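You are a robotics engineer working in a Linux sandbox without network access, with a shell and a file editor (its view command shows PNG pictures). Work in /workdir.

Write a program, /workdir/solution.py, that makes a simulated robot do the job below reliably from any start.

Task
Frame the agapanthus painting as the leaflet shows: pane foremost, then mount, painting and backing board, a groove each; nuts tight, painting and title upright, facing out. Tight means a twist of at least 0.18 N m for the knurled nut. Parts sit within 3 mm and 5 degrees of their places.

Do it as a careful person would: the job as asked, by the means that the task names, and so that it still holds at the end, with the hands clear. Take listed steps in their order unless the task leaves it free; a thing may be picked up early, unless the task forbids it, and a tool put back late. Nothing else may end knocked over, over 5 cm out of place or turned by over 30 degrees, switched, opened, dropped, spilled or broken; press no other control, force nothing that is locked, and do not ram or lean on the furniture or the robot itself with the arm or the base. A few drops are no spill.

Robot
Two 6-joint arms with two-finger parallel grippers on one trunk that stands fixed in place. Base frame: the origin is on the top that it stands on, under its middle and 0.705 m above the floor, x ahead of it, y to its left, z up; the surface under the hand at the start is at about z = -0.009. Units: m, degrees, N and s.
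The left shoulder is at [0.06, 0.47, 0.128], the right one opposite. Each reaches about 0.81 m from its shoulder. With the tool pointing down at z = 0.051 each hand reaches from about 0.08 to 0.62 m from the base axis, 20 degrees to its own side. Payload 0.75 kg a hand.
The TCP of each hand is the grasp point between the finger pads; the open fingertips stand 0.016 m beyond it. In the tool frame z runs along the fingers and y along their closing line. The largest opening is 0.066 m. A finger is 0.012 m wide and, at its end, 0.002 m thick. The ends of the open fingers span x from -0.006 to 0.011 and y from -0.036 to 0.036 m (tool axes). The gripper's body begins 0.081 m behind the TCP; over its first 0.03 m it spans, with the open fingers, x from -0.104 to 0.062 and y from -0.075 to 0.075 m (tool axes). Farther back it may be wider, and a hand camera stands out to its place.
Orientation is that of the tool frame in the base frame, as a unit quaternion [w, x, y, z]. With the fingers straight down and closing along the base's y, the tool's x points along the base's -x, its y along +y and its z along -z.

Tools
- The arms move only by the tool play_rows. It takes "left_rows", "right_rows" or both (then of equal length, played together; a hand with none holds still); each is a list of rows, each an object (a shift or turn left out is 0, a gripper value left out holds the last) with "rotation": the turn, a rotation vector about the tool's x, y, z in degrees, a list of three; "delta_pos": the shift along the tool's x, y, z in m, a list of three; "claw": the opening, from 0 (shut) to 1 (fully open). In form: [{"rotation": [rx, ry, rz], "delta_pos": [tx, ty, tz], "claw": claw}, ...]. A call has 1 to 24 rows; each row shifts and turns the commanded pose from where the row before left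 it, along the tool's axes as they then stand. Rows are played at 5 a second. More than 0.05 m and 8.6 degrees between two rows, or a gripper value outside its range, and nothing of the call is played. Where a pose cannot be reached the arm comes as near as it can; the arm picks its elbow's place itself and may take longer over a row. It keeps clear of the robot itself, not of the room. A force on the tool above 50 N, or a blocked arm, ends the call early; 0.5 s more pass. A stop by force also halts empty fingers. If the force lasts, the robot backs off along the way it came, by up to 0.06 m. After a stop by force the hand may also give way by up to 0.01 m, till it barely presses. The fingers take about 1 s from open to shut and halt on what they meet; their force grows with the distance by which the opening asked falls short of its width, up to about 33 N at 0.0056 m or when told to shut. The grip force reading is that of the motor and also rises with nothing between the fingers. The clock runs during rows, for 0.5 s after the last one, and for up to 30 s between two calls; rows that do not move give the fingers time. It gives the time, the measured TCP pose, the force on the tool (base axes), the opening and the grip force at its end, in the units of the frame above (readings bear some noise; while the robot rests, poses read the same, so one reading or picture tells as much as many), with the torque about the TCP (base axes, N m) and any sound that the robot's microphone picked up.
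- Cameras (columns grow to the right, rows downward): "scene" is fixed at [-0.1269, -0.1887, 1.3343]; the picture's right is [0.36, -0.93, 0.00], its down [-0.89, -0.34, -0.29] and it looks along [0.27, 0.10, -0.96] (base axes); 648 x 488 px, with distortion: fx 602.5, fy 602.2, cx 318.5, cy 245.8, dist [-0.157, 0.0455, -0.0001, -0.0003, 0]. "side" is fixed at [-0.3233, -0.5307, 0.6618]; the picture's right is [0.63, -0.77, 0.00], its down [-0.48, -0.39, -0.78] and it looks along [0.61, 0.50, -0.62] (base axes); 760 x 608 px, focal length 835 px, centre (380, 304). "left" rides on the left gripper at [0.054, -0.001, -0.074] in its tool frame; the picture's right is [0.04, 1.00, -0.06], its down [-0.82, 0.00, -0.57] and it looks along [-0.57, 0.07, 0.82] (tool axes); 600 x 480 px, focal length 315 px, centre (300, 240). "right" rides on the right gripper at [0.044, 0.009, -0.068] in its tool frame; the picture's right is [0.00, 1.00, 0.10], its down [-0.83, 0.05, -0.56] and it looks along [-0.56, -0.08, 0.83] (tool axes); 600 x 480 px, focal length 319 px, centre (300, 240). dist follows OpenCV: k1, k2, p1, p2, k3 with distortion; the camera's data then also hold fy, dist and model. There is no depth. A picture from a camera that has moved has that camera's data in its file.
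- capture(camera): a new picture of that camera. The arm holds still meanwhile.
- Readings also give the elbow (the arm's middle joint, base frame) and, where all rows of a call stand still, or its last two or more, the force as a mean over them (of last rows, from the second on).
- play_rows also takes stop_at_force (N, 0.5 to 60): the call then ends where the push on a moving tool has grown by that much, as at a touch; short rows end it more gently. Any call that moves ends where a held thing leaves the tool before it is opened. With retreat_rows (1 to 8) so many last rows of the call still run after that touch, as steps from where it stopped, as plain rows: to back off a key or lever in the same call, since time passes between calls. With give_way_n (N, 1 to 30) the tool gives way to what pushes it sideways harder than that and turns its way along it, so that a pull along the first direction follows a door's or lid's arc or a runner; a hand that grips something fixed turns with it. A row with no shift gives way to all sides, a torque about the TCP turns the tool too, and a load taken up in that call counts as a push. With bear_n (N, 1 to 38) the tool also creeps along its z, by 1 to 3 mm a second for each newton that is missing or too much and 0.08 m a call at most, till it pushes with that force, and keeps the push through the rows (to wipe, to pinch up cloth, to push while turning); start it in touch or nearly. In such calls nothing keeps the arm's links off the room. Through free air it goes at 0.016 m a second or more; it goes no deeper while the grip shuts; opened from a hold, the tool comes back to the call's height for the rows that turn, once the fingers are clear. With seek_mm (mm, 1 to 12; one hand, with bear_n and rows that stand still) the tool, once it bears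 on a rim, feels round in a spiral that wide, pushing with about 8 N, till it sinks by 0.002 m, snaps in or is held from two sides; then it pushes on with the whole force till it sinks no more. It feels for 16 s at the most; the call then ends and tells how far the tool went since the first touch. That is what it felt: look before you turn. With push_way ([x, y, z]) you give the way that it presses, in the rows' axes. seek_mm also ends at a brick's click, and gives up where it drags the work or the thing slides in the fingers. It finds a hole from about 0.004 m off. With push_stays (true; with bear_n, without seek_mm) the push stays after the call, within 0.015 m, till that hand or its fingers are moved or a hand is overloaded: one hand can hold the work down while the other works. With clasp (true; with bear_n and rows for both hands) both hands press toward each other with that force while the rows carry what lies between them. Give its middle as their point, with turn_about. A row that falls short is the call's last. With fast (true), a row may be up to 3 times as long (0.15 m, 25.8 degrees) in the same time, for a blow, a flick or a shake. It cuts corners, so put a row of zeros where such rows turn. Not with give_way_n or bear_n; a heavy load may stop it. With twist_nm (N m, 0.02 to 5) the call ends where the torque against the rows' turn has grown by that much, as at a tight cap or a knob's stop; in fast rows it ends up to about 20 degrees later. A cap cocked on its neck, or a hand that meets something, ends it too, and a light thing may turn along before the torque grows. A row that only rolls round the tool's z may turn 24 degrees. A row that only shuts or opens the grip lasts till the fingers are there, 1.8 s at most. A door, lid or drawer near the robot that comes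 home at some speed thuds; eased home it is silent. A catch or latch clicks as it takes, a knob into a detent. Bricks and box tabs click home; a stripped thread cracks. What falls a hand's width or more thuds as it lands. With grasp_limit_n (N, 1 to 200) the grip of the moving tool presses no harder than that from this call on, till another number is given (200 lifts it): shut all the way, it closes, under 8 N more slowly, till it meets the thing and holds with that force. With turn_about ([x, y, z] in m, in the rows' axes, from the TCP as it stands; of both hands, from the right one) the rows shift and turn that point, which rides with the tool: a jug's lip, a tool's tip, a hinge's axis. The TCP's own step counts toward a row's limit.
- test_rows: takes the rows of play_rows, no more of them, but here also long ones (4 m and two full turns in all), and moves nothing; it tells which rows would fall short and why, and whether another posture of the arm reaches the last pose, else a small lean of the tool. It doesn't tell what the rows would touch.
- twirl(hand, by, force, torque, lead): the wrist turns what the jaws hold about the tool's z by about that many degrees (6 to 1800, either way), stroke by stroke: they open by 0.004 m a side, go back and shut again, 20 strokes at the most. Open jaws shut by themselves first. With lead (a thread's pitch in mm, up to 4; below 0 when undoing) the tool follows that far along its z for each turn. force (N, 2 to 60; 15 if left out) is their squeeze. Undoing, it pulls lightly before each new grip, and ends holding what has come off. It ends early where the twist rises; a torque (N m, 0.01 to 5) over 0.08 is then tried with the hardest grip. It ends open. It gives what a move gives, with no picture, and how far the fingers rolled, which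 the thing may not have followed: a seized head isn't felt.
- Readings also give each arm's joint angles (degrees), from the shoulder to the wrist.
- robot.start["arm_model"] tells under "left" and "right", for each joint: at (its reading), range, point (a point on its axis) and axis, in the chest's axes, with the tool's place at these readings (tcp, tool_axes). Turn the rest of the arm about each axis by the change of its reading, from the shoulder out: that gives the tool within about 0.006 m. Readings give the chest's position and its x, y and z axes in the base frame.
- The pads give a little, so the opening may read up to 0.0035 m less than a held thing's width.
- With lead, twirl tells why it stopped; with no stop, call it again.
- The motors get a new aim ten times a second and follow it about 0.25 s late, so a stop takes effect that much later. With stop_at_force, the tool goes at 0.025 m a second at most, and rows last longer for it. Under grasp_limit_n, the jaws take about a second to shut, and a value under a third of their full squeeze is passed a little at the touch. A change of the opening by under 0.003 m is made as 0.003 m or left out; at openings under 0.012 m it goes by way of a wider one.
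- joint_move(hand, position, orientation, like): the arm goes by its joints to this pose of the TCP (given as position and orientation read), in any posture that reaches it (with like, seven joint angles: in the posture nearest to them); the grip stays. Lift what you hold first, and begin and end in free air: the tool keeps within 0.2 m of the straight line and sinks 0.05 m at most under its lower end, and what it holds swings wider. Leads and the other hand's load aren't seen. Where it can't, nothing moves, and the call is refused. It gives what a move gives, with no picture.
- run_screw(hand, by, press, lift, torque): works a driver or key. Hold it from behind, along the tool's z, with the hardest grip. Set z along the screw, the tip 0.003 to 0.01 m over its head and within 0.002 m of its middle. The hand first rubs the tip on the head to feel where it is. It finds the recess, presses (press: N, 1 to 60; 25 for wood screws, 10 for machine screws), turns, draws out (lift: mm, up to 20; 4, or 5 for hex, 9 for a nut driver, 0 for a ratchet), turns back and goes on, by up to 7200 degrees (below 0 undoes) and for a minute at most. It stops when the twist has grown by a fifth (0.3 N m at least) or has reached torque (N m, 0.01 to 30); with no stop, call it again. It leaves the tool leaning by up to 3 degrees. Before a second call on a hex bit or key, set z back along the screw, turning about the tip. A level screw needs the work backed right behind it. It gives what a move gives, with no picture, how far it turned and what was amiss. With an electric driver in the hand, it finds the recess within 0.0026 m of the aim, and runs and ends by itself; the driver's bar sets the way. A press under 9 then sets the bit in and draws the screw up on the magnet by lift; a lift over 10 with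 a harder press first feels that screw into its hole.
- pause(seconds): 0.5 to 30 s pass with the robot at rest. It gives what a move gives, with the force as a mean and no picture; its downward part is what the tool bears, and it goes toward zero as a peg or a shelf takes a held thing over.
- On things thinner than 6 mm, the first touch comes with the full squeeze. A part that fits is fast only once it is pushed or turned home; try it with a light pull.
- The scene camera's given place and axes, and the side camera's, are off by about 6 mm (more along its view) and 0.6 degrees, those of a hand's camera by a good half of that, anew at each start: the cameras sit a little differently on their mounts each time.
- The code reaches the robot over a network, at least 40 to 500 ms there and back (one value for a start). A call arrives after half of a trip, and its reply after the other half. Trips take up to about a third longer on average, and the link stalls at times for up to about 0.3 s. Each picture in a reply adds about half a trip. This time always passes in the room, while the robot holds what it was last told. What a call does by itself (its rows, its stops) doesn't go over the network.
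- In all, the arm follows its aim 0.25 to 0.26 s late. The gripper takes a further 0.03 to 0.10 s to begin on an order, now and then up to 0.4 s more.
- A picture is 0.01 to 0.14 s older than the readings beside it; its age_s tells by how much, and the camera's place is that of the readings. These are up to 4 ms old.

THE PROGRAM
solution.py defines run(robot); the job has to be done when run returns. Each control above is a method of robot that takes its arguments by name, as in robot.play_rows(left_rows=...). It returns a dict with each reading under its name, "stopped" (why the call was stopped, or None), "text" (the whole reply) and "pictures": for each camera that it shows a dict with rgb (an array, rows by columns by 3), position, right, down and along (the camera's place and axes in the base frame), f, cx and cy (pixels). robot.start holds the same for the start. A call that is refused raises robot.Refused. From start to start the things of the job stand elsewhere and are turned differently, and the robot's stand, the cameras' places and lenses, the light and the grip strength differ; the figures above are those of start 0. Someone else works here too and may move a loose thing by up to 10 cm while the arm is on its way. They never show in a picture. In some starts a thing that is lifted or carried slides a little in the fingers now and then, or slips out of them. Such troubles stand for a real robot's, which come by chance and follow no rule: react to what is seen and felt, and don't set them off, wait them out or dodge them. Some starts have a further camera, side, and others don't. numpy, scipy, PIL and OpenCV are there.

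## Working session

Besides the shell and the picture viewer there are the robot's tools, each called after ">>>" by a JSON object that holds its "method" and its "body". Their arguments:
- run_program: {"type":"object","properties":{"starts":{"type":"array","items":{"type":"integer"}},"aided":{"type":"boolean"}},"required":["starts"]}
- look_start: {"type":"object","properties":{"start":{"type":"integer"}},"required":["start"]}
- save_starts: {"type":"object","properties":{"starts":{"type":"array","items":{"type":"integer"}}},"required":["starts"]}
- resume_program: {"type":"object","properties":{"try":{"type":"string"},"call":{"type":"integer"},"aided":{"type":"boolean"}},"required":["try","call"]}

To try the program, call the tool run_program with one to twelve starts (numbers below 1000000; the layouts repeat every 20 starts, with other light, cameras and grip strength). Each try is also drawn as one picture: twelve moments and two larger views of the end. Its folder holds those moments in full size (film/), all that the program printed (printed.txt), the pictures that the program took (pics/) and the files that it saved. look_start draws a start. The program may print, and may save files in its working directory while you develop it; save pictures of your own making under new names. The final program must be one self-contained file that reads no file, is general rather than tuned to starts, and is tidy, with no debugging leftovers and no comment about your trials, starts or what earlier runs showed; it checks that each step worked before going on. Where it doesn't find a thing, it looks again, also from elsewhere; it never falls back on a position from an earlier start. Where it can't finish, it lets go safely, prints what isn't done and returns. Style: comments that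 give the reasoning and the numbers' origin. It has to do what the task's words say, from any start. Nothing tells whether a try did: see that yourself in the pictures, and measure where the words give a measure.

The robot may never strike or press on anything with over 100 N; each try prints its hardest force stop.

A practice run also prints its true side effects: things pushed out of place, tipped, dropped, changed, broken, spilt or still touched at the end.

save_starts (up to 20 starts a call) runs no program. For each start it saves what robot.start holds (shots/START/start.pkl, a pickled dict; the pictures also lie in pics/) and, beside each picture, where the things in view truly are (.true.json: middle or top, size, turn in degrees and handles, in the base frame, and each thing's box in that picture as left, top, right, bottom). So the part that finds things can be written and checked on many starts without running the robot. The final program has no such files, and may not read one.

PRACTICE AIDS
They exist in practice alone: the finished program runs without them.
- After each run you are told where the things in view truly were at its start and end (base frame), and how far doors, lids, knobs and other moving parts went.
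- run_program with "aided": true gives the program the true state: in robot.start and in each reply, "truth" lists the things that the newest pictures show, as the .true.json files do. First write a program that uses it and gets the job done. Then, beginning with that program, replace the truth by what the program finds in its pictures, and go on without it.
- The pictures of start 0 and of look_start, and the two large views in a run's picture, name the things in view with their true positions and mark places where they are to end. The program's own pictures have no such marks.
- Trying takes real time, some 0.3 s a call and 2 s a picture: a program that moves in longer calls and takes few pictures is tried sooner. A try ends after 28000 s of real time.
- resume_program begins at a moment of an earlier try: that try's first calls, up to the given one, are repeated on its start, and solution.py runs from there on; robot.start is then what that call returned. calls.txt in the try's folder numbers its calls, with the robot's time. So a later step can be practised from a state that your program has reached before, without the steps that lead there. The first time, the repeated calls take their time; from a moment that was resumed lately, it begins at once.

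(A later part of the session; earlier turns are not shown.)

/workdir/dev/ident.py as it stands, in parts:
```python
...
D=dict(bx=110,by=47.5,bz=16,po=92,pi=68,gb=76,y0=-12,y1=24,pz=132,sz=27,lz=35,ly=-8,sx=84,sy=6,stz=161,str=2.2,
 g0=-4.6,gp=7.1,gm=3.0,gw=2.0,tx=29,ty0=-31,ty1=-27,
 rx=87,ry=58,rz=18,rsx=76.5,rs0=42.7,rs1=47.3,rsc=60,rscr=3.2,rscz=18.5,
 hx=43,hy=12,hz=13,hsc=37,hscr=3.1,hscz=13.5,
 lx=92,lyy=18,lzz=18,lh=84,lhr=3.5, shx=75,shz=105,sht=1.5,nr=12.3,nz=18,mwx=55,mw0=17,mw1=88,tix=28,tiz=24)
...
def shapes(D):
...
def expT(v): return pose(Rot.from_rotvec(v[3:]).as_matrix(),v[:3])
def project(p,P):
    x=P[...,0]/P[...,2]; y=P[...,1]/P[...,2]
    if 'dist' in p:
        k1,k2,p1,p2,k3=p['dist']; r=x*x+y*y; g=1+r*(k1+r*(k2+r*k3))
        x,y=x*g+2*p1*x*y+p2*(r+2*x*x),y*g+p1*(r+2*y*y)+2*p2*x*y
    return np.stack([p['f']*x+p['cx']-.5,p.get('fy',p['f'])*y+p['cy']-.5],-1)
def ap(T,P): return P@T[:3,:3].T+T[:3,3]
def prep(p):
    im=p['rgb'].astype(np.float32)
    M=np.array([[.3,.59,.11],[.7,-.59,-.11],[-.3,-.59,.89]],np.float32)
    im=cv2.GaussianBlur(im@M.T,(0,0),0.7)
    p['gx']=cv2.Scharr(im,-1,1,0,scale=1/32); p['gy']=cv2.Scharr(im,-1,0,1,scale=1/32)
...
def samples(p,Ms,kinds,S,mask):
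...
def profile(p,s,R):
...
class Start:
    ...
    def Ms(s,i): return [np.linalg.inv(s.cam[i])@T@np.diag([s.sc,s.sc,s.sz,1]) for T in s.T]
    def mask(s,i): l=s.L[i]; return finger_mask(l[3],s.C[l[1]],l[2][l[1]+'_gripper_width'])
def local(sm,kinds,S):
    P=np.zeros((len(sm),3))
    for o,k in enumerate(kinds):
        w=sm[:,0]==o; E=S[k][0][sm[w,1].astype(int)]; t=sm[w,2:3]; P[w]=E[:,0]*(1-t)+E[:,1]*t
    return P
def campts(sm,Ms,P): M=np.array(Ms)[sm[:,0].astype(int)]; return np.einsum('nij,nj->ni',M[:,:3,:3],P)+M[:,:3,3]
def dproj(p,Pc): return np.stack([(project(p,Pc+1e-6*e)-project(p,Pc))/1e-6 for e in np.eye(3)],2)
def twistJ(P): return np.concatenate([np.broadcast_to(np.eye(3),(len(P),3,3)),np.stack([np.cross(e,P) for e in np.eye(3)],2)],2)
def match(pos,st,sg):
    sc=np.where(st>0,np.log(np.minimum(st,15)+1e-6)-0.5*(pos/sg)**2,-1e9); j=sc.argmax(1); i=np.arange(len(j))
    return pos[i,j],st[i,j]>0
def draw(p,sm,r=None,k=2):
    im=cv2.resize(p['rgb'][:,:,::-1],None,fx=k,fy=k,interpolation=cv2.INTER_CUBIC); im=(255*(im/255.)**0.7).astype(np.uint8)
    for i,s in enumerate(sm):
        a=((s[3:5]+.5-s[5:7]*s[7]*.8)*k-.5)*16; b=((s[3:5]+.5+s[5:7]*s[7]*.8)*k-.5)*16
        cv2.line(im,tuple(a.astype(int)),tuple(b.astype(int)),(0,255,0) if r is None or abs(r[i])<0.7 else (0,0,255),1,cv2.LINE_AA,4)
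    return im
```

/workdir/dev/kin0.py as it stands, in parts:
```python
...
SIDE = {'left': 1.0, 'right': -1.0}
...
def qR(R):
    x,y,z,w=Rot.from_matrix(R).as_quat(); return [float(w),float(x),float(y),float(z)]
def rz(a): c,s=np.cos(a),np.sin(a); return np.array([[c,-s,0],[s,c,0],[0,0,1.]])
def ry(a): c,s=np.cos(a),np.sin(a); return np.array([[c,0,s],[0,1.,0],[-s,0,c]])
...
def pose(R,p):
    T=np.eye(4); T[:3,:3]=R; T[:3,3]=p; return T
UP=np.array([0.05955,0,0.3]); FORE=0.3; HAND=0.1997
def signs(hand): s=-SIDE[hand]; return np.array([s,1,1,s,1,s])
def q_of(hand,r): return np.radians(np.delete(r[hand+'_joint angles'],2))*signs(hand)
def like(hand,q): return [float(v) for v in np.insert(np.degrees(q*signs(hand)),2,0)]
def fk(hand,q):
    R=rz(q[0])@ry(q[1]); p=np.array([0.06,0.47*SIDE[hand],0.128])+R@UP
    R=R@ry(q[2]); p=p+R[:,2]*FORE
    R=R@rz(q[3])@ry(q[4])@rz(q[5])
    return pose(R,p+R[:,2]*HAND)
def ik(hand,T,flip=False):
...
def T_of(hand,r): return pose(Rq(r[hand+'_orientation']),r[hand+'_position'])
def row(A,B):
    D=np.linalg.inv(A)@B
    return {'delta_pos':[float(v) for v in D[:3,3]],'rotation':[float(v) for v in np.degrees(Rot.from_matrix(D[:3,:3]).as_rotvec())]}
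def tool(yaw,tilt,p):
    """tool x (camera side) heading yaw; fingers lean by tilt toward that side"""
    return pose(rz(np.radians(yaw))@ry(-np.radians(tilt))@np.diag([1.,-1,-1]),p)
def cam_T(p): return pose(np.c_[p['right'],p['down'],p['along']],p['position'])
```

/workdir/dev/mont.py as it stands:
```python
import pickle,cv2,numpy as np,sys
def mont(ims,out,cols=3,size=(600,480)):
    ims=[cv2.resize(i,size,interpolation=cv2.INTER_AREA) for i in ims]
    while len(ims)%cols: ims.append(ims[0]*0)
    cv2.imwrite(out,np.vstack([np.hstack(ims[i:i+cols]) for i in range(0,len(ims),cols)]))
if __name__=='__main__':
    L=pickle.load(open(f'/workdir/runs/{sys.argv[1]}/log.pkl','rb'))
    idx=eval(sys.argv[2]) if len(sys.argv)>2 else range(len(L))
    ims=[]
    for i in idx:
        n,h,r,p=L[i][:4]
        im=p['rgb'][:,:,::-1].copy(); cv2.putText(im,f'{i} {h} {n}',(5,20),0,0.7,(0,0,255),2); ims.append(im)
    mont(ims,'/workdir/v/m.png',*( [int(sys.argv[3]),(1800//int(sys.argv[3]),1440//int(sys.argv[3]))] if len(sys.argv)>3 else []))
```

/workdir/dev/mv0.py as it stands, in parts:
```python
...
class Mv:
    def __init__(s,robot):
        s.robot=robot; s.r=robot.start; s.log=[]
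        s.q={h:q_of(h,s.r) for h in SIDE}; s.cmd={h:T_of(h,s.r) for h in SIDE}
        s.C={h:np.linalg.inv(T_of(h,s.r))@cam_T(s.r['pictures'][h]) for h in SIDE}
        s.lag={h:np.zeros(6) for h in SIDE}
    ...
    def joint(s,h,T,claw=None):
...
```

View /workdir/v/m.png

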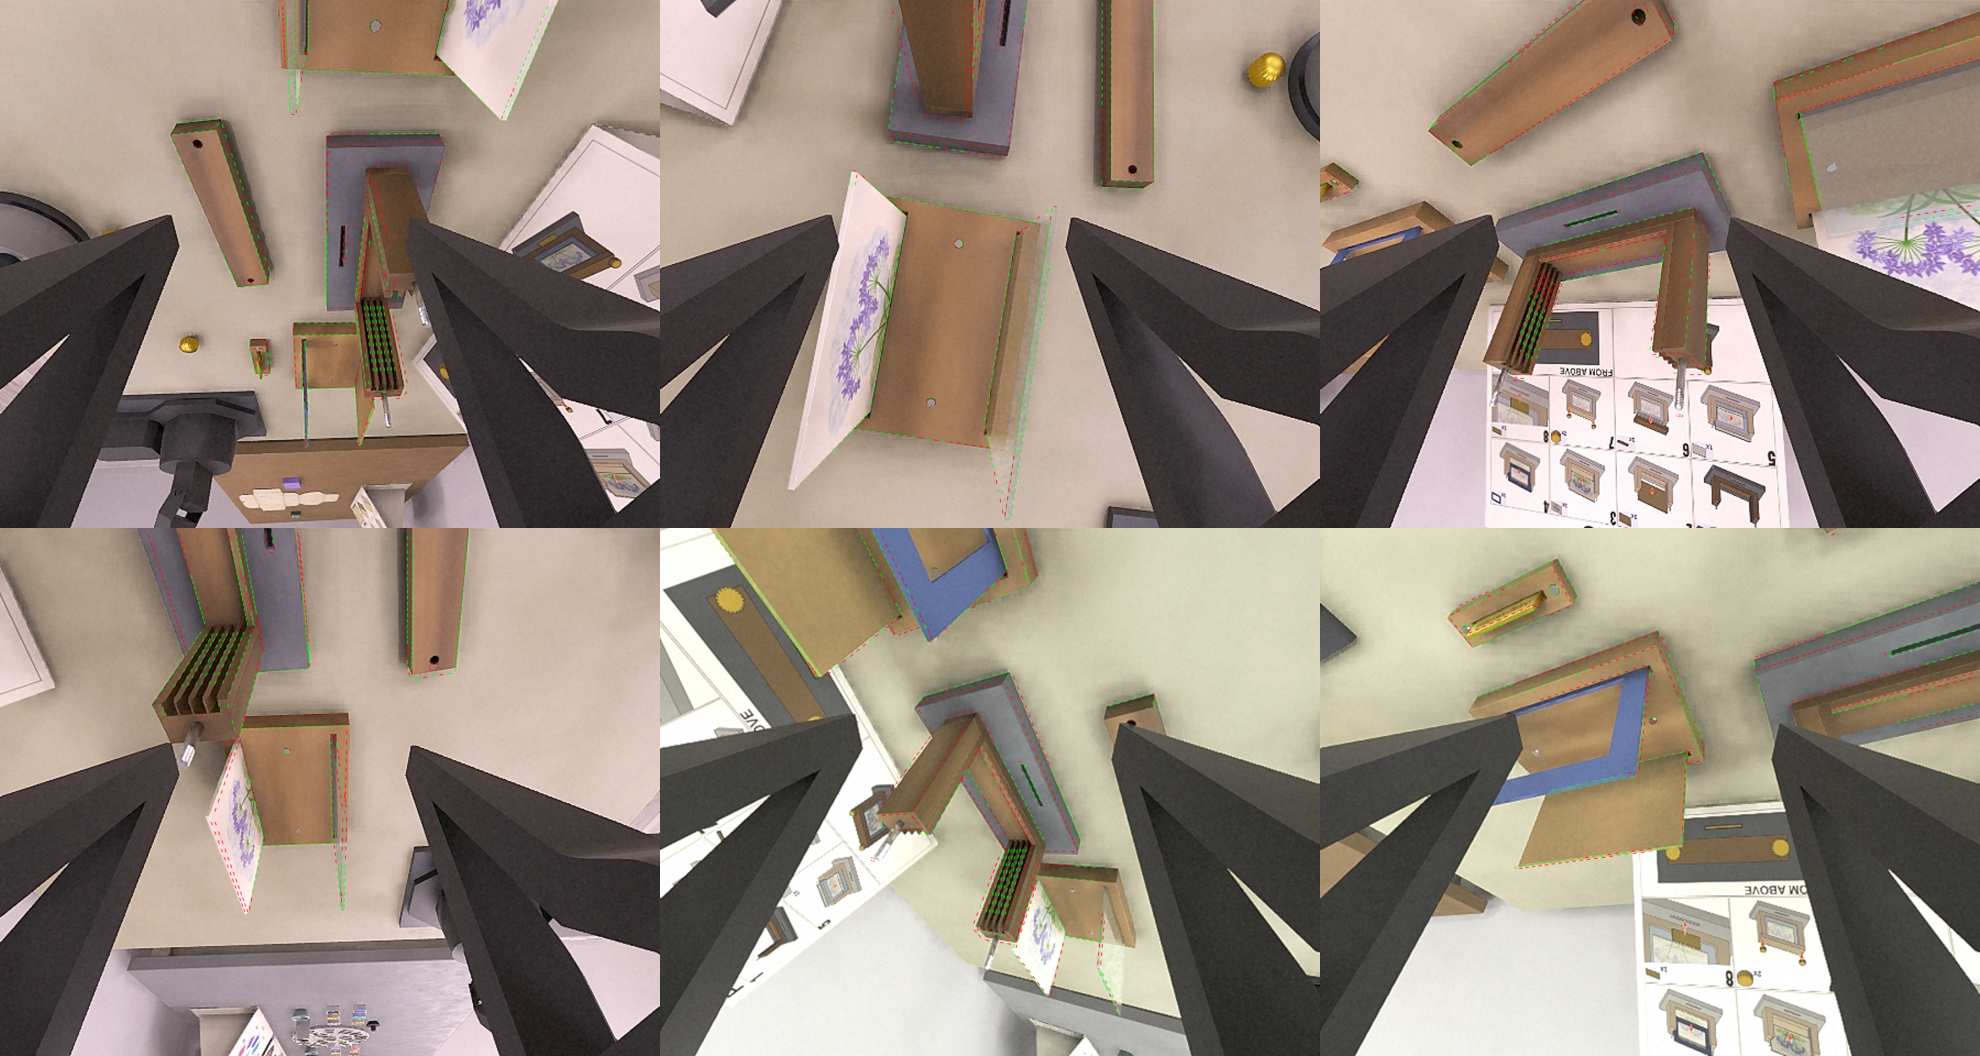

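```bash
cd /workdir/dev && cat > id2.py <<'EOF'
exec(open('/workdir/dev/ident.py').read())
from mont import mont
cv2.setNumThreads(1)
k=int(sys.argv[1])
st=Start(f'/workdir/runs/006_start{k}/log.pkl'); st.cam=pickle.load(open('cams0.pkl','rb'))[k]
keys=[a for a in D if a not in('nr','nz','mwx','mw0','mw1')]; nd=len(keys); no=len(st.T); nc=len(st.L); D0=dict(D)
N=nd+6*no+8+6*nc
for l in st.L: l[3]['dist']=[0.,0,0,0,0]
intr=np.zeros(8)
for it,sg in enumerate([3,3,2.5,2,2,1.5,1.5,1,1,.8,.6,.6,.6]):
    S=shapes(D); Sd=[shapes({**D,a:D[a]+0.01}) for a in keys]
    H=np.zeros((N,N)); g=np.zeros(N); E=[]; ims=[]; per=[]; stat={}
    for i,(nm,h,r,p) in enumerate(st.L):
        prep(p); Ms=st.Ms(i); sm=samples(p,Ms,st.kinds,S,st.mask(i)); P=local(sm,st.kinds,S); Pc=campts(sm,Ms,P)
        n,pos,stg=profile(p,sm,7); e,ok=match(pos,stg,sg); del p['gx'],p['gy']
        A=np.einsum('ni,nij->nj',n,dproj(p,Pc)); o=sm[:,0].astype(int); AM=np.einsum('ni,nij->nj',A,np.array(Ms)[o][:,:3,:3])
        J=np.zeros((len(e),nd+6*no+14))
        for j in range(nd): J[:,j]=((local(sm,st.kinds,Sd[j])-P)*AM).sum(1)/0.01
        sc=np.array([st.sc,st.sc,st.sz]); Jo=np.einsum('ni,nij->nj',AM/sc,twistJ(P*sc))
        for j in range(no): J[o==j,nd+6*j:nd+6*j+6]=Jo[o==j]
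        b=nd+6*no+(0 if h=='left' else 4); xy=Pc[:,:2]/Pc[:,2:]
        J[:,b]=(n*xy).sum(1); J[:,b+1:b+3]=n; J[:,b+3]=p['f']*(n*xy).sum(1)*(xy**2).sum(1)
        J[:,-6:]=np.einsum('ni,nij->nj',A,twistJ(Pc))
        w=ok/(1+(e/sg)**2)**2; idx=np.r_[np.arange(nd+6*no+8),nd+6*no+8+6*i+np.arange(6)]
        H[np.ix_(idx,idx)]+=(J.T*w)@J; g[idx]+=(J.T*w)@e; E.append(np.where(ok,e,9)); per.append(float((abs(E[-1])<.7).mean()))
        for s_,e_ in zip(sm,E[-1]): stat.setdefault((st.kinds[int(s_[0])],int(s_[1])),[]).append(e_)
        if it==12: ims.append(draw(p,sm,E[-1]))
    pr=np.r_[[1e4 if a in('bx','shz') else 0.05 for a in keys],np.concatenate([[1e5,1e5,1e14,1e14,1e14,1e3] if kk in('frame','rail','holder','rack') else [1e5,1e5,1e6,1e2,1e5,1e3] for kk in st.kinds]),[1e9 if it<6 else 0.1]*8,[1e2]*(6*nc)]
    d=np.linalg.solve(H+np.diag(pr),g)
    for j,a in enumerate(keys): D[a]+=d[j]
    for j in range(no): st.T[j]=st.T[j]@expT(d[nd+6*j:nd+6*j+6])
    di=d[nd+6*no:nd+6*no+8]; intr+=di
    for i,(nm,h,r,p) in enumerate(st.L):
        st.cam[i]=st.cam[i]@np.linalg.inv(expT(d[nd+6*no+8+6*i:][:6])); x=di[:4] if h=='left' else di[4:]
        p['f']+=x[0]; p['cx']+=x[1]; p['cy']+=x[2]; p['dist'][0]+=x[3]
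    E=np.concatenate(E)
print(k,'inl',(abs(E)<.7).mean(),'med',np.median(abs(E[abs(E)<1])),'intr',np.round(intr,4).tolist(),st.sc,st.sz,'min',np.sort(per)[:4])
pickle.dump((D,st.T,st.cam,st.sc,st.sz,stat),open(f'fit{k}.pkl','wb'))
for i,im in enumerate(ims): cv2.imwrite(f'/workdir/v/f{k}_{i}.jpg',im)
for i in range(4):
    l=np.linalg.inv(st.T[3+i//2])@st.T[5+i]; print('  sheet',l[:3,3]*1e3/[st.sc,st.sc,st.sz],np.degrees(Rot.from_matrix(l[:3,:3]).as_rotvec()))
l=np.linalg.inv(st.T[2])@st.T[9]; print('  title',l[:3,3]*1e3/[st.sc,st.sc,st.sz],np.degrees(Rot.from_matrix(l[:3,:3]).as_rotvec()))
for j in (2,4):
    l=np.linalg.inv(st.T[3])@st.T[j]; print('  rel',l[:3,3]*1e3/[st.sc,st.sc,st.sz],np.degrees(Rot.from_matrix(l[:3,:3]).as_rotvec()))
EOF
export OMP_NUM_THREADS=1 OPENBLAS_NUM_THREADS=1; time ( (python3 id2.py 0; python3 id2.py 7) > o1 & (python3 id2.py 1; python3 id2.py 16) > o2; wait); cat o1 o2; python3 -c "
import pickle
Ds=[pickle.load(open(f'fit{k}.pkl','rb'))[0] for k in (0,1,7,16)]
print(' | '.join('%s %s'%(a,' '.join('%.1f'%d[a] for d in Ds)) for a in Ds[0]))"
```

```text
0 inl 0.8601254332398085 med 0.11929418001975373 intr [-0.2552, -0.0219, 0.1742, -0.0006, -0.8854, 0.2754, -0.0027, 0.0] 0.9403754940711462 1.0078674948240165 min [0.5  0.62 0.73 0.78]
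  sheet [-0.12 45.08  4.1 ] [ 2.16 -0.06  0.02]
  sheet [ -0.18 -45.22   4.9 ] [-2.06 -0.14 -0.01]
  sheet [ 0.16 44.49  3.82] [-3.28  0.12  0.1 ]
  sheet [  0.28 -45.2    4.14] [2.18 0.05 0.06]
  title [-0.18  0.69  3.92] [1.61 0.04 0.03]
  rel [  -0.03 -113.1     0.  ] [-0.    0.   -0.06]
  rel [-508.54    0.08    0.  ] [0. 0. 0.]
7 inl 0.8636163836163836 med 0.13694465515482857 intr [-0.968, 0.3438, 0.1083, -0.0006, -0.9817, -0.1177, -0.1968, -0.0007] 0.9729622310057092 0.875983436853002 min [0.55 0.73 0.78 0.79]
  sheet [ 0.14 45.82  4.12] [ 2.77 -0.01  0.04]
  sheet [  0.12 -44.85   4.38] [-0.22 -0.08  0.02]
  sheet [ 0.15 45.07  4.15] [-3.44  0.09  0.04]
  sheet [  0.03 -44.8    4.71] [2.44 0.15 0.03]
  title [0.06 2.08 3.45] [ 5.72 -0.22 -0.04]
  rel [   0.03 -111.25    0.  ] [ 0.    0.   -0.04]
  rel [-447.09   -0.12    0.  ] [0.   0.   0.03]
1 inl 0.8286128029302782 med 0.13861530982595255 intr [-1.5593, -0.0005, -0.9369, 0.0014, 0.0731, -0.2109, -0.0711, -0.0007] 0.9785111989459816 1.1082815734989648 min [0.63 0.7  0.74 0.75]
  sheet [ 0.01 45.09  4.51] [2.23 0.06 0.03]
  sheet [ -0.06 -45.62   4.83] [-2.11 -0.02 -0.05]
  sheet [ 0.03 44.62  4.72] [-2.62  0.03  0.2 ]
  sheet [ -0.07 -44.8    5.75] [ 2.93 -0.03  0.03]
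  title [-0.11  0.67  3.59] [ 1.74  0.18 -0.09]
  rel [  -0.04 -124.25    0.  ] [ 0.    0.   -0.06]
  rel [-474.29    0.3     0.  ] [ 0.    0.   -0.07]
16 inl 0.820416253716551 med 0.144122172648039 intr [-2.6626, 0.0416, -0.2684, -0.0012, -2.2767, 0.4244, -0.0476, -0.0009] 0.9855753184014054 0.9246376811594204 min [0.69 0.7  0.74 0.76]
  sheet [-0.11 44.99  3.6 ] [ 2.61 -0.1  -0.02]
  sheet [ -0.42 -45.56   4.08] [-0.34 -0.06 -0.07]
  sheet [ 0.67 44.65  3.15] [-3.42 -0.07 -0.05]
  sheet [  0.6  -44.94   4.55] [ 2.91 -0.14  0.  ]
  title [-0.04  0.89  4.24] [ 2.44 -0.41  0.06]
  rel [  -0.15 -105.57    0.  ] [ 0.    0.   -0.04]
  rel [-441.73    0.05    0.  ] [0.   0.   0.01]
bx 110.0 110.0 110.0 110.0 | by 47.5 47.3 47.6 47.4 | bz 20.8 21.0 20.6 20.3 | po 91.9 92.0 91.9 91.7 | pi 69.1 69.1 69.1 68.9 | gb 75.9 76.0 75.8 75.5 | y0 -15.2 -15.2 -15.5 -15.2 | y1 20.6 20.6 20.3 20.5 | pz 131.1 131.4 131.1 130.6 | sz 30.2 30.7 21.2 29.7 | lz 37.3 37.5 37.5 36.6 | ly -11.0 -10.8 -10.9 -10.9 | sx 84.6 83.0 82.8 82.5 | sy 5.9 3.0 2.9 2.9 | stz 160.9 160.5 160.1 159.7 | str 1.3 2.0 2.3 2.0 | g0 -4.4 -4.4 -4.6 -7.8 | gp 7.0 7.0 6.9 7.0 | gm 3.4 4.1 0.2 2.7 | gw 1.8 1.8 1.7 1.7 | tx 29.0 29.0 28.8 28.7 | ty0 -34.1 -34.0 -33.8 -34.0 | ty1 -29.9 -29.7 -29.3 -30.0 | rx 87.1 87.1 87.0 87.1 | ry 60.3 60.6 60.1 60.5 | rz 18.9 19.0 18.8 18.6 | rsx 77.9 77.9 77.8 77.7 | rs0 42.5 42.8 42.0 42.9 | rs1 48.1 48.1 47.5 48.0 | rsc 60.2 60.2 60.1 60.1 | rscr 2.8 2.8 2.8 2.8 | rscz 20.1 20.1 20.2 19.6 | hx 45.0 45.0 45.0 45.0 | hy 11.8 11.9 12.0 11.9 | hz 11.4 11.4 10.9 10.9 | hsc 38.1 38.1 38.1 38.1 | hscr 2.9 3.0 2.9 2.9 | hscz 12.4 12.4 12.4 12.1 | lx 92.2 92.2 92.1 92.1 | lyy 18.0 18.0 18.0 18.0 | lzz 17.3 17.4 17.4 17.4 | lh 82.6 82.7 82.6 82.6 | lhr 3.4 3.2 3.2 3.2 | shx 74.9 75.1 75.0 74.9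 | shz 105.0 105.0 105.0 105.0 | sht 1.5 1.5 1.6 1.6 | nr 12.3 12.3 12.3 12.3 | nz 18.0 18.0 18.0 18.0 | mwx 55.0 55.0 55.0 55.0 | mw0 17.0 17.0 17.0 17.0 | mw1 88.0 88.0 88.0 88.0 | tix 27.8 28.0 27.8 28.0 | tiz 23.1 23.5 23.7 22.6
real	0m35.109s
user	1m4.395s
sys	0m5.095s
```

```bash
cd /workdir/dev && python3 - <<'EOF'
s=open('id2.py').read()
s=s.replace("keys=[a for a in D","D.update(pickle.load(open('fit16.pkl','rb'))[0]); D.update(g0=-7.8,gm=2.9,sy=2.7,sx=82.6,str=2.0,sz=30.3,pz=131.2,stz=160.5)\n_,st.T,st.cam=pickle.load(open(f'fit{k}.pkl','rb'))[:3]\nkeys=[a for a in D")
s=s.replace("[3,3,2.5,2,2,1.5,1.5,1,1,.8,.6,.6,.6]","[2,1.5,1.5,1.5,1,1,1,1,1,.8,.6,.6,.6]").replace("1e9 if it<6 else 0.1","1e14").replace("open(f'fit{k}.pkl','wb')","open(f'fitb{k}.pkl','wb')")
open('id3.py','w').write(s)
EOF
export OMP_NUM_THREADS=1 OPENBLAS_NUM_THREADS=1; ( (python3 id3.py 0; python3 id3.py 7) > o1 & (python3 id3.py 1; python3 id3.py 16) > o2; wait); grep inl o1 o2; python3 -c "
import pickle
Ds=[pickle.load(open(f'fitb{k}.pkl','rb'))[0] for k in (0,1,7,16)]
print(' | '.join('%s %s'%(a,' '.join('%.1f'%d[a] for d in Ds)) for a in Ds[0]))"
cat > id4.py <<'EOF'
exec(open('/workdir/dev/ident.py').read())
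from scipy.optimize import least_squares
def fkx(hand,q,dl=np.zeros(3)):
    R=rz(q[0])@ry(q[1]); p0=np.array([0.06,0.47*SIDE[hand],0.128]); p1=p0+R@UP*(1+dl[0]/.3)
    R2=R@ry(q[2]); p2=p1+R2[:,2]*(FORE+dl[1])
    R3=R2@rz(q[3]); R4=R3@ry(q[4])@rz(q[5]); p=p2+R4[:,2]*(HAND+dl[2])
    ms=[((p0+p1)/2+0.2*(p1-p0),0.79),((p1+p2)/2,0.85),(p2+R4[:,2]*0.085-R4[:,0]*0.012,0.9)]
    tq=lambda o,ax,mm:sum(np.cross(c-o,[0,0,-9.81*m])@ax for c,m in mm)
    g=np.array([0,tq(p0,R[:,1],ms),tq(p1,R[:,1],ms[1:]),tq(p2,R2[:,2],ms[2:]),tq(p2,R3[:,1],ms[2:]),tq(p2,R4[:,2],ms[2:])])
    return pose(R4,p),g
if __name__=='__main__':
  for k in (0,1,7,16):
    st=Start(f'/workdir/runs/006_start{k}/log.pkl'); _,st.T,st.cam=pickle.load(open(f'fitb{k}.pkl','rb'))[:3]
    for h in SIDE:
        I=[i for i,l in enumerate(st.L) if l[1]==h]; C=st.C[h]; u,_,v=np.linalg.svd(C[:3,:3]); C[:3,:3]=u@v
        Q=[ik(h,cam_T(st.L[i][3])@np.linalg.inv(C)) for i in I]; G=[fkx(h,q)[1] for q in Q]
        def res(x,mask):
            x=x*mask; out=[]
            for i,q,g in zip(I,Q,G):
                T=expT(x[18:24])@fkx(h,q+x[:6]+x[6:12]*g+x[24:30]*np.tanh(g/0.1))[0]@expT(x[12:18])
                Tt=st.cam[i]@np.linalg.inv(C); Tt=Tt; e=np.linalg.inv(T)@Tt
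                out.append(np.r_[(e[:3,3]+e[:3,:3]@[-.03,0,.1]-[-.03,0,.1])*1e3,np.degrees(Rot.from_matrix(e[:3,:3]).as_rotvec())*3])
            return np.r_[np.ravel(out),x*5]
        for name,on in (('none',[]),('off+cam',[0,2]),('+grav',[0,1,2]),('+base',[0,1,2,3]),('+play',[0,1,2,3,4])):
            mask=np.repeat([j in on for j in range(5)],6)
            s=least_squares(res,np.zeros(30),args=(mask,),loss='soft_l1',x_scale=0.01); r=res(s.x,mask)[:-30].reshape(-1,6)/[1,1,1,3,3,3]
            print(k,h,name,'rms',np.sqrt((r**2).mean(0)),'med',np.median(abs(r),0))
        print('    off',np.degrees(s.x[:6]),'grav',np.degrees(s.x[7:12]),'cam',s.x[12:15]*1e3,np.degrees(s.x[15:18]),'base',s.x[18:21]*1e3,np.degrees(s.x[21:24]),'play',np.degrees(s.x[25:30]))
EOF
python3 id4.py
```

```text
o1:0 inl 0.8780767029192902 med 0.11714872255080039 intr [-0.0, 0.0, 0.0, -0.0, -0.0, 0.0, 0.0, 0.0] 0.9403754940711462 1.0078674948240165 min [0.57 0.72 0.78 0.78]
o1:7 inl 0.885380209990455 med 0.12762221358839526 intr [-0.0, 0.0, 0.0, -0.0, -0.0, -0.0, 0.0, -0.0] 0.9729622310057092 0.875983436853002 min [0.62 0.78 0.8  0.84]
o2:1 inl 0.839142091152815 med 0.13087942728364682 intr [-0.0, 0.0, -0.0, 0.0, 0.0, -0.0, 0.0, -0.0] 0.9785111989459816 1.1082815734989648 min [0.64 0.68 0.7  0.75]
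o2:16 inl 0.8251960436615833 med 0.14111688182501236 intr [-0.0, -0.0, 0.0, -0.0, -0.0, 0.0, 0.0, 0.0] 0.9855753184014054 0.9246376811594204 min [0.62 0.65 0.75 0.77]
bx 110.0 110.0 110.0 110.0 | by 47.5 47.4 47.6 47.4 | bz 20.9 21.0 20.7 20.6 | po 92.0 92.0 91.9 91.9 | pi 69.1 69.2 69.1 69.1 | gb 75.9 75.9 75.8 75.7 | y0 -15.3 -15.2 -15.5 -15.3 | y1 20.6 20.6 20.3 20.5 | pz 131.2 131.6 131.2 131.0 | sz 30.3 30.7 30.1 30.1 | lz 37.4 37.6 37.5 36.9 | ly -11.0 -10.8 -10.9 -10.9 | sx 82.6 82.9 82.6 83.0 | sy 2.7 2.8 2.4 2.7 | stz 160.4 161.1 160.6 160.1 | str 2.0 1.9 2.1 2.2 | g0 -7.9 -7.9 -8.1 -7.8 | gp 7.0 7.0 7.0 7.0 | gm 2.9 2.8 2.9 2.8 | gw 1.8 1.8 1.8 1.7 | tx 29.0 29.0 28.8 28.7 | ty0 -34.1 -33.9 -33.9 -34.0 | ty1 -29.9 -29.7 -29.3 -30.0 | rx 87.1 87.2 87.0 87.1 | ry 60.5 60.5 60.1 60.5 | rz 19.0 19.0 18.9 18.7 | rsx 77.9 77.9 77.8 77.6 | rs0 42.7 42.8 42.0 43.0 | rs1 48.3 48.1 47.5 48.0 | rsc 60.2 60.3 60.1 60.1 | rscr 2.8 2.9 2.8 2.8 | rscz 20.0 20.1 20.2 19.7 | hx 45.0 45.0 45.0 45.0 | hy 11.8 11.8 12.0 11.9 | hz 11.3 11.4 10.9 10.9 | hsc 38.0 38.1 38.1 38.0 | hscr 2.9 3.0 2.9 3.0 | hscz 12.3 12.4 12.3 11.9 | lx 92.2 92.2 92.2 92.1 | lyy 18.0 18.0 18.0 18.0 | lzz 17.3 17.5 17.3 17.3 | lh 82.7 82.7 82.7 82.6 | lhr 3.4 3.2 3.2 3.2 | shx 74.9 75.1 75.0 75.0 | shz 105.0 105.0 105.0 105.0 | sht 1.5 1.5 1.6 1.6 | nr 12.3 12.3 12.3 12.3 | nz 18.0 18.0 18.0 18.0 | mwx 55.0 55.0 55.0 55.0 | mw0 17.0 17.0 17.0 17.0 | mw1 88.0 88.0 88.0 88.0 | tix 27.8 28.0 27.8 28.0 | tiz 23.1 23.4 23.6 22.5
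0 left none rms [3.04 4.09 4.74 1.2  0.82 1.41] med [3.13 2.03 4.63 1.03 0.79 1.41]
0 left off+cam rms [0.63 0.74 0.81 0.37 0.16 0.07] med [0.26 0.24 0.35 0.13 0.07 0.03]
0 left +grav rms [0.61 0.7  0.73 0.37 0.16 0.07] med [0.23 0.24 0.11 0.14 0.03 0.04]
0 left +base rms [0.48 0.72 0.73 0.35 0.12 0.07] med [0.22 0.28 0.16 0.06 0.02 0.02]
0 left +play rms [0.48 0.71 0.73 0.35 0.12 0.07] med [0.25 0.27 0.16 0.06 0.03 0.02]
    off [ 0.14  0.14  0.19 -0.55  1.28  0.85] grav [-0.03 -0.21 -0.27  0.1  -0.01] cam [0.22 3.28 3.46] [ 0.13 -0.04  0.85] base [ 2.89  1.32 -2.2 ] [0.21 0.18 0.07] play [ 0.14  0.19  0.02 -0.03  0.03]
0 right none rms [7.54 7.6  3.49 1.59 1.83 2.4 ] med [5.06 7.62 3.55 1.32 1.87 2.47]
0 right off+cam rms [0.7  0.65 1.14 0.23 0.16 0.07] med [0.43 0.41 0.65 0.15 0.14 0.05]
0 right +grav rms [0.46 0.45 0.61 0.23 0.2  0.08] med [0.28 0.25 0.31 0.17 0.14 0.06]
0 right +base rms [0.16 0.16 0.33 0.07 0.08 0.04] med [0.1  0.14 0.18 0.04 0.05 0.03]
0 right +play rms [0.16 0.16 0.33 0.07 0.08 0.04] med [0.1  0.13 0.18 0.04 0.05 0.02]
    off [ 0.34 -0.15  0.19 -2.09  1.63  1.52] grav [-0.01 -0.12 -0.16 -0.17  0.01] cam [-2.58  0.    1.31] [0.27 0.   1.52] base [ 1.28  0.41 -3.62] [-0.33  0.39  0.37] play [-0.15  0.19  0.01  0.01  0.06]
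1 left none rms [7.78 1.73 5.57 1.37 1.34 0.9 ] med [7.97 0.84 5.71 1.08 1.19 0.81]
1 left off+cam rms [0.65 1.68 1.35 0.55 0.6  0.24] med [0.59 0.72 0.66 0.21 0.2  0.07]
1 left +grav rms [0.65 1.54 1.27 0.57 0.6  0.23] med [0.45 0.8  0.31 0.21 0.23 0.07]
1 left +base rms [0.4  1.12 1.1  0.5  0.24 0.15] med [0.19 0.73 0.4  0.34 0.07 0.05]
1 left +play rms [0.38 1.14 1.1  0.5  0.24 0.15] med [0.11 0.78 0.39 0.34 0.07 0.05]
    off [ 0.25 -0.59  0.7  -1.18 -0.39  0.05] grav [-0.   -0.23 -0.02  0.51 -0.01] cam [ 7.48  1.   -1.84] [ 0.09 -0.19  0.05] base [0.77 1.63 3.95] [0.42 1.29 0.24] play [-0.59  0.7   0.05  0.08  0.  ]
1 right none rms [3.19 1.76 2.07 0.91 1.08 2.42] med [2.29 0.98 1.78 0.92 0.8  2.28]
1 right off+cam rms [0.32 0.54 1.56 0.11 0.38 0.11] med [0.21 0.36 0.31 0.06 0.09 0.03]
1 right +grav rms [0.32 0.48 1.53 0.11 0.34 0.11] med [0.25 0.33 0.28 0.08 0.05 0.04]
1 right +base rms [0.26 0.37 1.37 0.08 0.28 0.1 ] med [0.14 0.2  0.13 0.04 0.07 0.03]
1 right +play rms [0.27 0.34 1.37 0.08 0.28 0.1 ] med [0.16 0.16 0.14 0.04 0.06 0.03]
    off [ 0.26 -0.05 -0.21 -1.66  0.5  -0.95] grav [-0.02 -0.03  0.67  0.24 -0.08] cam [-1.07 -0.44 -0.56] [-0.09 -0.3  -0.95] base [-3.56  0.13 -0.18] [-0.32  0.54  0.17] play [-0.05 -0.21 -0.08 -0.03  0.06]
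7 left none rms [2.62 3.16 9.59 0.82 0.82 0.65] med [2.53 2.97 9.38 0.73 0.78 0.61]
7 left off+cam rms [0.6  0.56 0.64 0.21 0.09 0.06] med [0.3  0.32 0.27 0.15 0.06 0.04]
7 left +grav rms [0.49 0.43 0.53 0.21 0.09 0.08] med [0.24 0.29 0.17 0.11 0.05 0.07]
7 left +base rms [0.19 0.2  0.23 0.07 0.05 0.05] med [0.12 0.12 0.15 0.04 0.03 0.04]
7 left +play rms [0.19 0.2  0.23 0.07 0.05 0.05] med [0.13 0.11 0.15 0.04 0.02 0.04]
    off [ 0.03  0.14  0.02 -0.55  0.31  0.32] grav [-0.01  0.06 -0.08 -0.02 -0.02] cam [ 1.03 -0.25  8.77] [ 0.37 -0.2   0.32] base [4.22 2.4  2.63] [-0.09 -0.04 -0.08] play [ 0.14  0.02 -0.01 -0.   -0.05]
7 right none rms [ 7.16  7.82 10.27  1.41  1.74  1.12] med [ 6.17  6.57 10.13  1.17  1.56  0.88]
7 right off+cam rms [0.84 0.5  0.95 0.36 0.33 0.14] med [0.53 0.41 0.81 0.33 0.26 0.08]
7 right +grav rms [0.61 0.57 0.84 0.34 0.27 0.15] med [0.53 0.26 0.58 0.31 0.24 0.07]
7 right +base rms [0.24 0.27 0.29 0.13 0.1  0.12] med [0.19 0.1  0.18 0.02 0.06 0.04]
7 right +play rms [0.23 0.24 0.29 0.14 0.1  0.12] med [0.18 0.1  0.18 0.02 0.07 0.03]
    off [ 0.4  -0.25 -0.05 -2.79  1.29  0.27] grav [-0.01  0.    0.14  0.14 -0.04] cam [ 0.7  -3.89 -7.3 ] [ 0.19 -0.13  0.27] base [-2.06  0.74  1.85] [-0.15  0.74  0.35] play [-0.25 -0.05  0.06 -0.   -0.09]
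16 left none rms [5.77 4.56 2.68 1.29 1.51 1.38] med [6.04 3.78 2.59 0.78 1.65 1.2 ]
16 left off+cam rms [0.73 0.97 1.21 0.42 0.18 0.15] med [0.33 0.65 0.82 0.19 0.08 0.1 ]
16 left +grav rms [0.49 0.67 1.11 0.42 0.23 0.14] med [0.22 0.42 0.29 0.13 0.09 0.08]
16 left +base rms [0.32 0.55 1.02 0.43 0.17 0.12] med [0.18 0.12 0.22 0.04 0.03 0.03]
16 left +play rms [0.32 0.55 1.02 0.43 0.17 0.12] med [0.18 0.12 0.22 0.04 0.03 0.03]
    off [ 0.29  0.3   0.02 -1.76 -0.71  1.06] grav [-0.03 -0.16 -0.15  0.06  0.01] cam [ 1.54  1.37 -2.24] [ 0.04 -0.16  1.06] base [-1.94  1.03 -0.6 ] [-0.04 -0.04  0.35] play [ 0.3   0.02  0.02 -0.01  0.09]
16 right none rms [6.45 9.26 3.69 1.53 1.56 2.14] med [6.96 9.44 3.78 1.41 1.64 2.17]
16 right off+cam rms [0.5  0.29 0.5  0.1  0.11 0.08] med [0.4  0.22 0.31 0.07 0.08 0.06]
16 right +grav rms [0.28 0.23 0.22 0.1  0.09 0.06] med [0.2  0.11 0.13 0.08 0.07 0.05]
16 right +base rms [0.13 0.18 0.13 0.06 0.06 0.03] med [0.1  0.14 0.09 0.05 0.04 0.02]
16 right +play rms [0.13 0.18 0.13 0.06 0.06 0.03] med [0.09 0.14 0.09 0.06 0.04 0.02]
    off [ 0.26  0.23 -0.01 -1.79  1.09  1.44] grav [-0.02 -0.06  0.07  0.24 -0.01] cam [-1.05 -4.01  2.58] [0.17 0.07 1.44] base [0.12 0.5  0.17] [-0.06 -0.01  0.26] play [ 0.23 -0.01 -0.   -0.01  0.02]
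```

```bash
cd /workdir/dev
cat > id5.py <<'EOF'
exec(open('/workdir/dev/ident.py').read())
import json
from mont import mont
from scipy.optimize import least_squares
pics=[]; Cs=[]
for s in range(20):
    st=pickle.load(open(f'../shots/{s}/start.pkl','rb'))
    for h in SIDE:
        q=np.radians(np.delete(st['arm_model'][h]['at'],2))*signs(h); Cs.append(np.linalg.inv(fk(h,q))@cam_T(st['pictures'][h]))
        pics.append((len(Cs)-1,st[h+'_gripper_width'],st['pictures'][h],1))
for n,w in(('011',0.0),('015',0.033)):
    p=json.load(open(f'../runs/005_start0/pics/{n}_left.json')); p['rgb']=cv2.imread(f'../runs/005_start0/pics/{n}_left.png')[:,:,::-1]
    if w==0: pics.append((0,w,p,5))
for _,_,p,_ in pics: prep(p)
g=np.array([5,2,16, 13,13, 5,0,16, -6,0,16, -18,3.])
def edges(g,w):
    A=g[0:3];A2=np.r_[g[3:5],-15];B=g[5:8];Cc=g[8:11];C2=np.r_[g[11:13],-15]
    E=np.array([(A,A2),(B,Cc),(Cc,C2),(A,B)])/1e3+[0,w/2,0]
    return np.vstack([E,E*[1,-1,1]])
ts=[np.linspace(.05,1,12),np.linspace(.2,.8,4),np.linspace(.05,1,12),np.array([.5])]*2
def pts(g,d,c,w,p):
    E=ap(np.linalg.inv(Cs[c]@expT(d)),edges(g,w)); u=project(p,E)
    U=np.vstack([project(p,e[0]+t[:,None]*(e[1]-e[0])) for e,t in zip(E,ts)]); T=np.vstack([np.tile((a[1]-a[0])/np.linalg.norm(a[1]-a[0]),(len(t),1)) for a,t in zip(u,ts)])
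    return np.c_[np.zeros((len(U),3)),U,T,np.ones(len(U))]
dc=np.zeros((len(Cs),6)); sig=np.array([.003,.003,.005,.006,.006,.006])
for R in (30,20,12,8,4,3,2,2):
    N=13+6*len(Cs); H=np.zeros((N,N)); b=np.zeros(N); EE=[]
    for c,w,p,wt in pics:
        sm=pts(g,dc[c],c,w,p); n,pos,stg=profile(p,sm,R+2); j=(stg*np.exp(-.5*(pos/R)**2)).argmax(1); e=pos[np.arange(len(j)),j]; ok=stg.max(1)>5
        J=np.array([((pts(g+1e-3*a,dc[c],c,w,p)-sm)[:,3:5]*n).sum(1)/1e-3 for a in np.eye(13)]+[((pts(g,dc[c]+1e-6*a,c,w,p)-sm)[:,3:5]*n).sum(1)/1e-6 for a in np.eye(6)]).T
        W=wt*ok/(1+(e/(R/2))**2)**2; idx=np.r_[np.arange(13),13+6*c+np.arange(6)]; H[np.ix_(idx,idx)]+=(J.T*W)@J; b[idx]+=(J.T*W)@e; EE.append(np.median(abs(e[ok])))
    pr=np.r_[[0.05]*13,np.tile(1/sig**2,len(Cs))]; d=np.linalg.solve(H+np.diag(pr),b-pr*np.r_[np.zeros(13),dc.ravel()]); g+=d[:13]; dc+=d[13:].reshape(-1,6)
print(g,np.array(EE)); print(dc.std(0)*[1e3,1e3,1e3,57,57,57])
for s in (0,1,7,16):
    for j in (0,1): c=2*s+j; e=Cs[c]@expT(dc[c])@np.linalg.inv(Cs[c]); print(s,j,e[:3,3]*1e3,np.degrees(Rot.from_matrix(e[:3,:3]).as_rotvec()))
ims=[]
for c,w,p,_ in [pics[i] for i in(0,3,7,9,12,40)]:
    sm=pts(g,dc[c],c,w,p); u=sm[14,3:5]; im=draw(p,sm,None,5); x,y=(u*5).astype(int); ims.append(im[y-150:y+250,x-250:x+250])
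mont(ims,'../v/m.png',3,(500,400))
EOF
python3 id5.py
```

```text
[  9.01  -1.07  13.67  14.86  11.55   6.6   -0.45  15.5   -1.66  -0.77  14.75 -11.02   1.54] [0.5  0.05 0.2  0.42 0.14 0.07 0.09 0.11 0.3  0.11 0.08 0.09 0.1  0.13 0.08 0.13 0.07 0.08 0.07 0.13 0.12 0.08 0.07 1.01 0.09 0.16 0.1  0.09 0.12 0.12 0.1  0.12 0.15 0.1  0.13 0.11 0.31 0.07 0.12
 0.05 0.38]
[1.86 2.71 4.19 0.1  0.18 0.37]
0 0 [-0.37  2.95  1.78] [ 0.89 -0.06  0.3 ]
0 1 [-3.89 -0.36  2.75] [ 0.03 -0.12  0.01]
1 0 [ 4.93  0.83 -3.49] [ 0.3   0.15 -0.57]
1 1 [-1.25 -0.08 -1.14] [ 0.4  -0.1  -0.91]
7 0 [-0.56 -0.12  9.52] [ 0.23 -0.2  -0.21]
7 1 [-0.9  -4.19 -6.68] [ 0.23 -0.17  0.21]
16 0 [-0.2   1.12 -0.55] [ 0.   -0.1  -0.23]
16 1 [-1.2  -3.13 -0.33] [-0.08  0.09  0.41]
```

View /workdir/v/m.png

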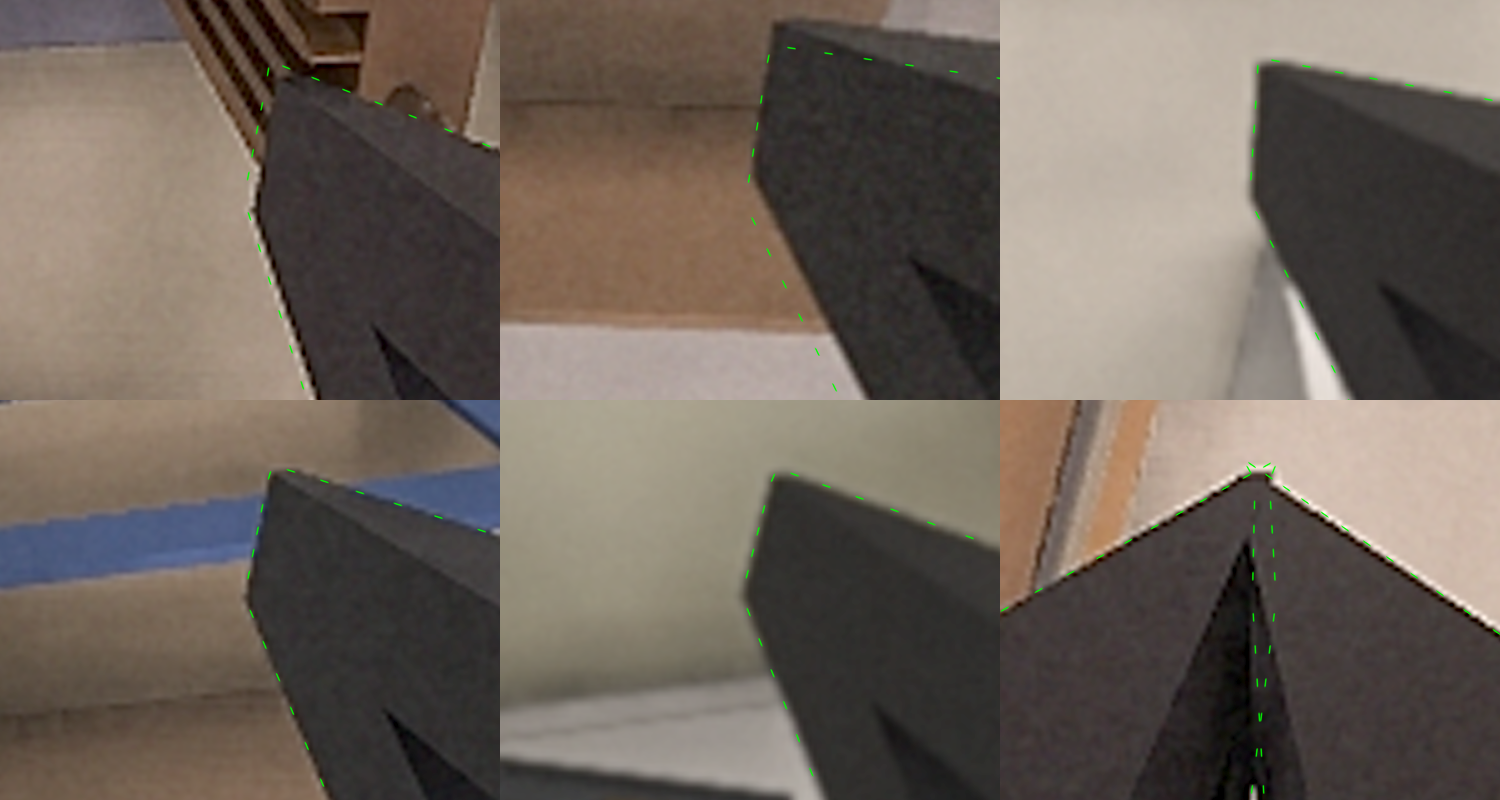

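```bash
cd /workdir/dev
cat > exp5.py <<'EOF'
def qfine(h,r):
    q=q_of(h,r); T=T_of(h,r)
    def f(v):
        F=fk(h,v); el=np.array([0.06,0.47*SIDE[h],0.128])+rz(v[0])@ry(v[1])@UP
        return np.r_[(F[:3,3]-T[:3,3])/1e-4,Rot.from_matrix(F[:3,:3]@T[:3,:3].T).as_rotvec()/8e-4,(v-q)/1e-3,(el-r[h+'_elbow'])/3e-4]
    f0=f(q); J=np.array([(f(q+1e-6*e)-f0)/1e-6 for e in np.eye(6)]).T
    return q-np.linalg.lstsq(J,f0,rcond=None)[0]
def run(robot):
    m=Mv(robot); out=[]; rng=np.random.default_rng(0)
    Q={}
    for h in SIDE:
        T=tool(-90*SIDE[h],35,[0.28,0.13*SIDE[h],0.26]); m.joint(h,tool(180,0,[0.28,0.25*SIDE[h],0.27])); m.joint(h,T); q=ik(h,T)
        robot.joint_move(hand=h,position=[float(v) for v in T[:3,3]],orientation=qR(T[:3,:3]),like=like(h,q)); m.cmd[h]=T; Q[h]=q
    def go(tag,offs):
        rows={}
        for h in SIDE:
            rr=[]
            for o in offs:
                T=fk(h,Q[h]+np.radians(o)); rr.append(row(m.cmd[h],T)); m.cmd[h]=T
            rows[h+'_rows']=rr
        r=robot.play_rows(**rows)
        out.append((tag,np.ones(6)*offs[-1],{h:np.degrees(qfine(h,r)-Q[h]) for h in SIDE},r['clock']))
    s=np.array([1,1,-1,1,1,-1.])
    go('i',[-1*s,-2*s,-3*s]); go('i',[-2*s,-1*s,0*s])
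    for i in range(1,25): go('fine',[0.05*i*s])
    for i in range(3): go('wait',[1.2*s]*3)
    for i in range(8):
        c=rng.uniform(-.5,.5,6)
        go('slow',[c-1*s,c-2*s,c-3*s,c-3*s,c-1*s]+[c-s*t for t in np.linspace(.9,0,10)]+[c]*2)
    for i in range(8):
        c=rng.uniform(-.5,.5,6)
        go('fast',[c-1*s,c-2*s,c-3*s,c-3*s,c-1.5*s]+[c]*3)
    A=np.array([.2,1.0,.45,.3,.25,.25])*s
    for i in range(8):
        c=rng.uniform(-.5,.5,6)
        go('dith',[c]+[c+(A+0.6*s*t)*(-1)**k for k,t in enumerate(np.linspace(1,-.1,12))]+[c]*2)
    pickle.dump(out,open('log.pkl','wb'))
EOF
cat kin0.py mv0.py exp5.py > ../solution.py
```

```text
(no output)
```

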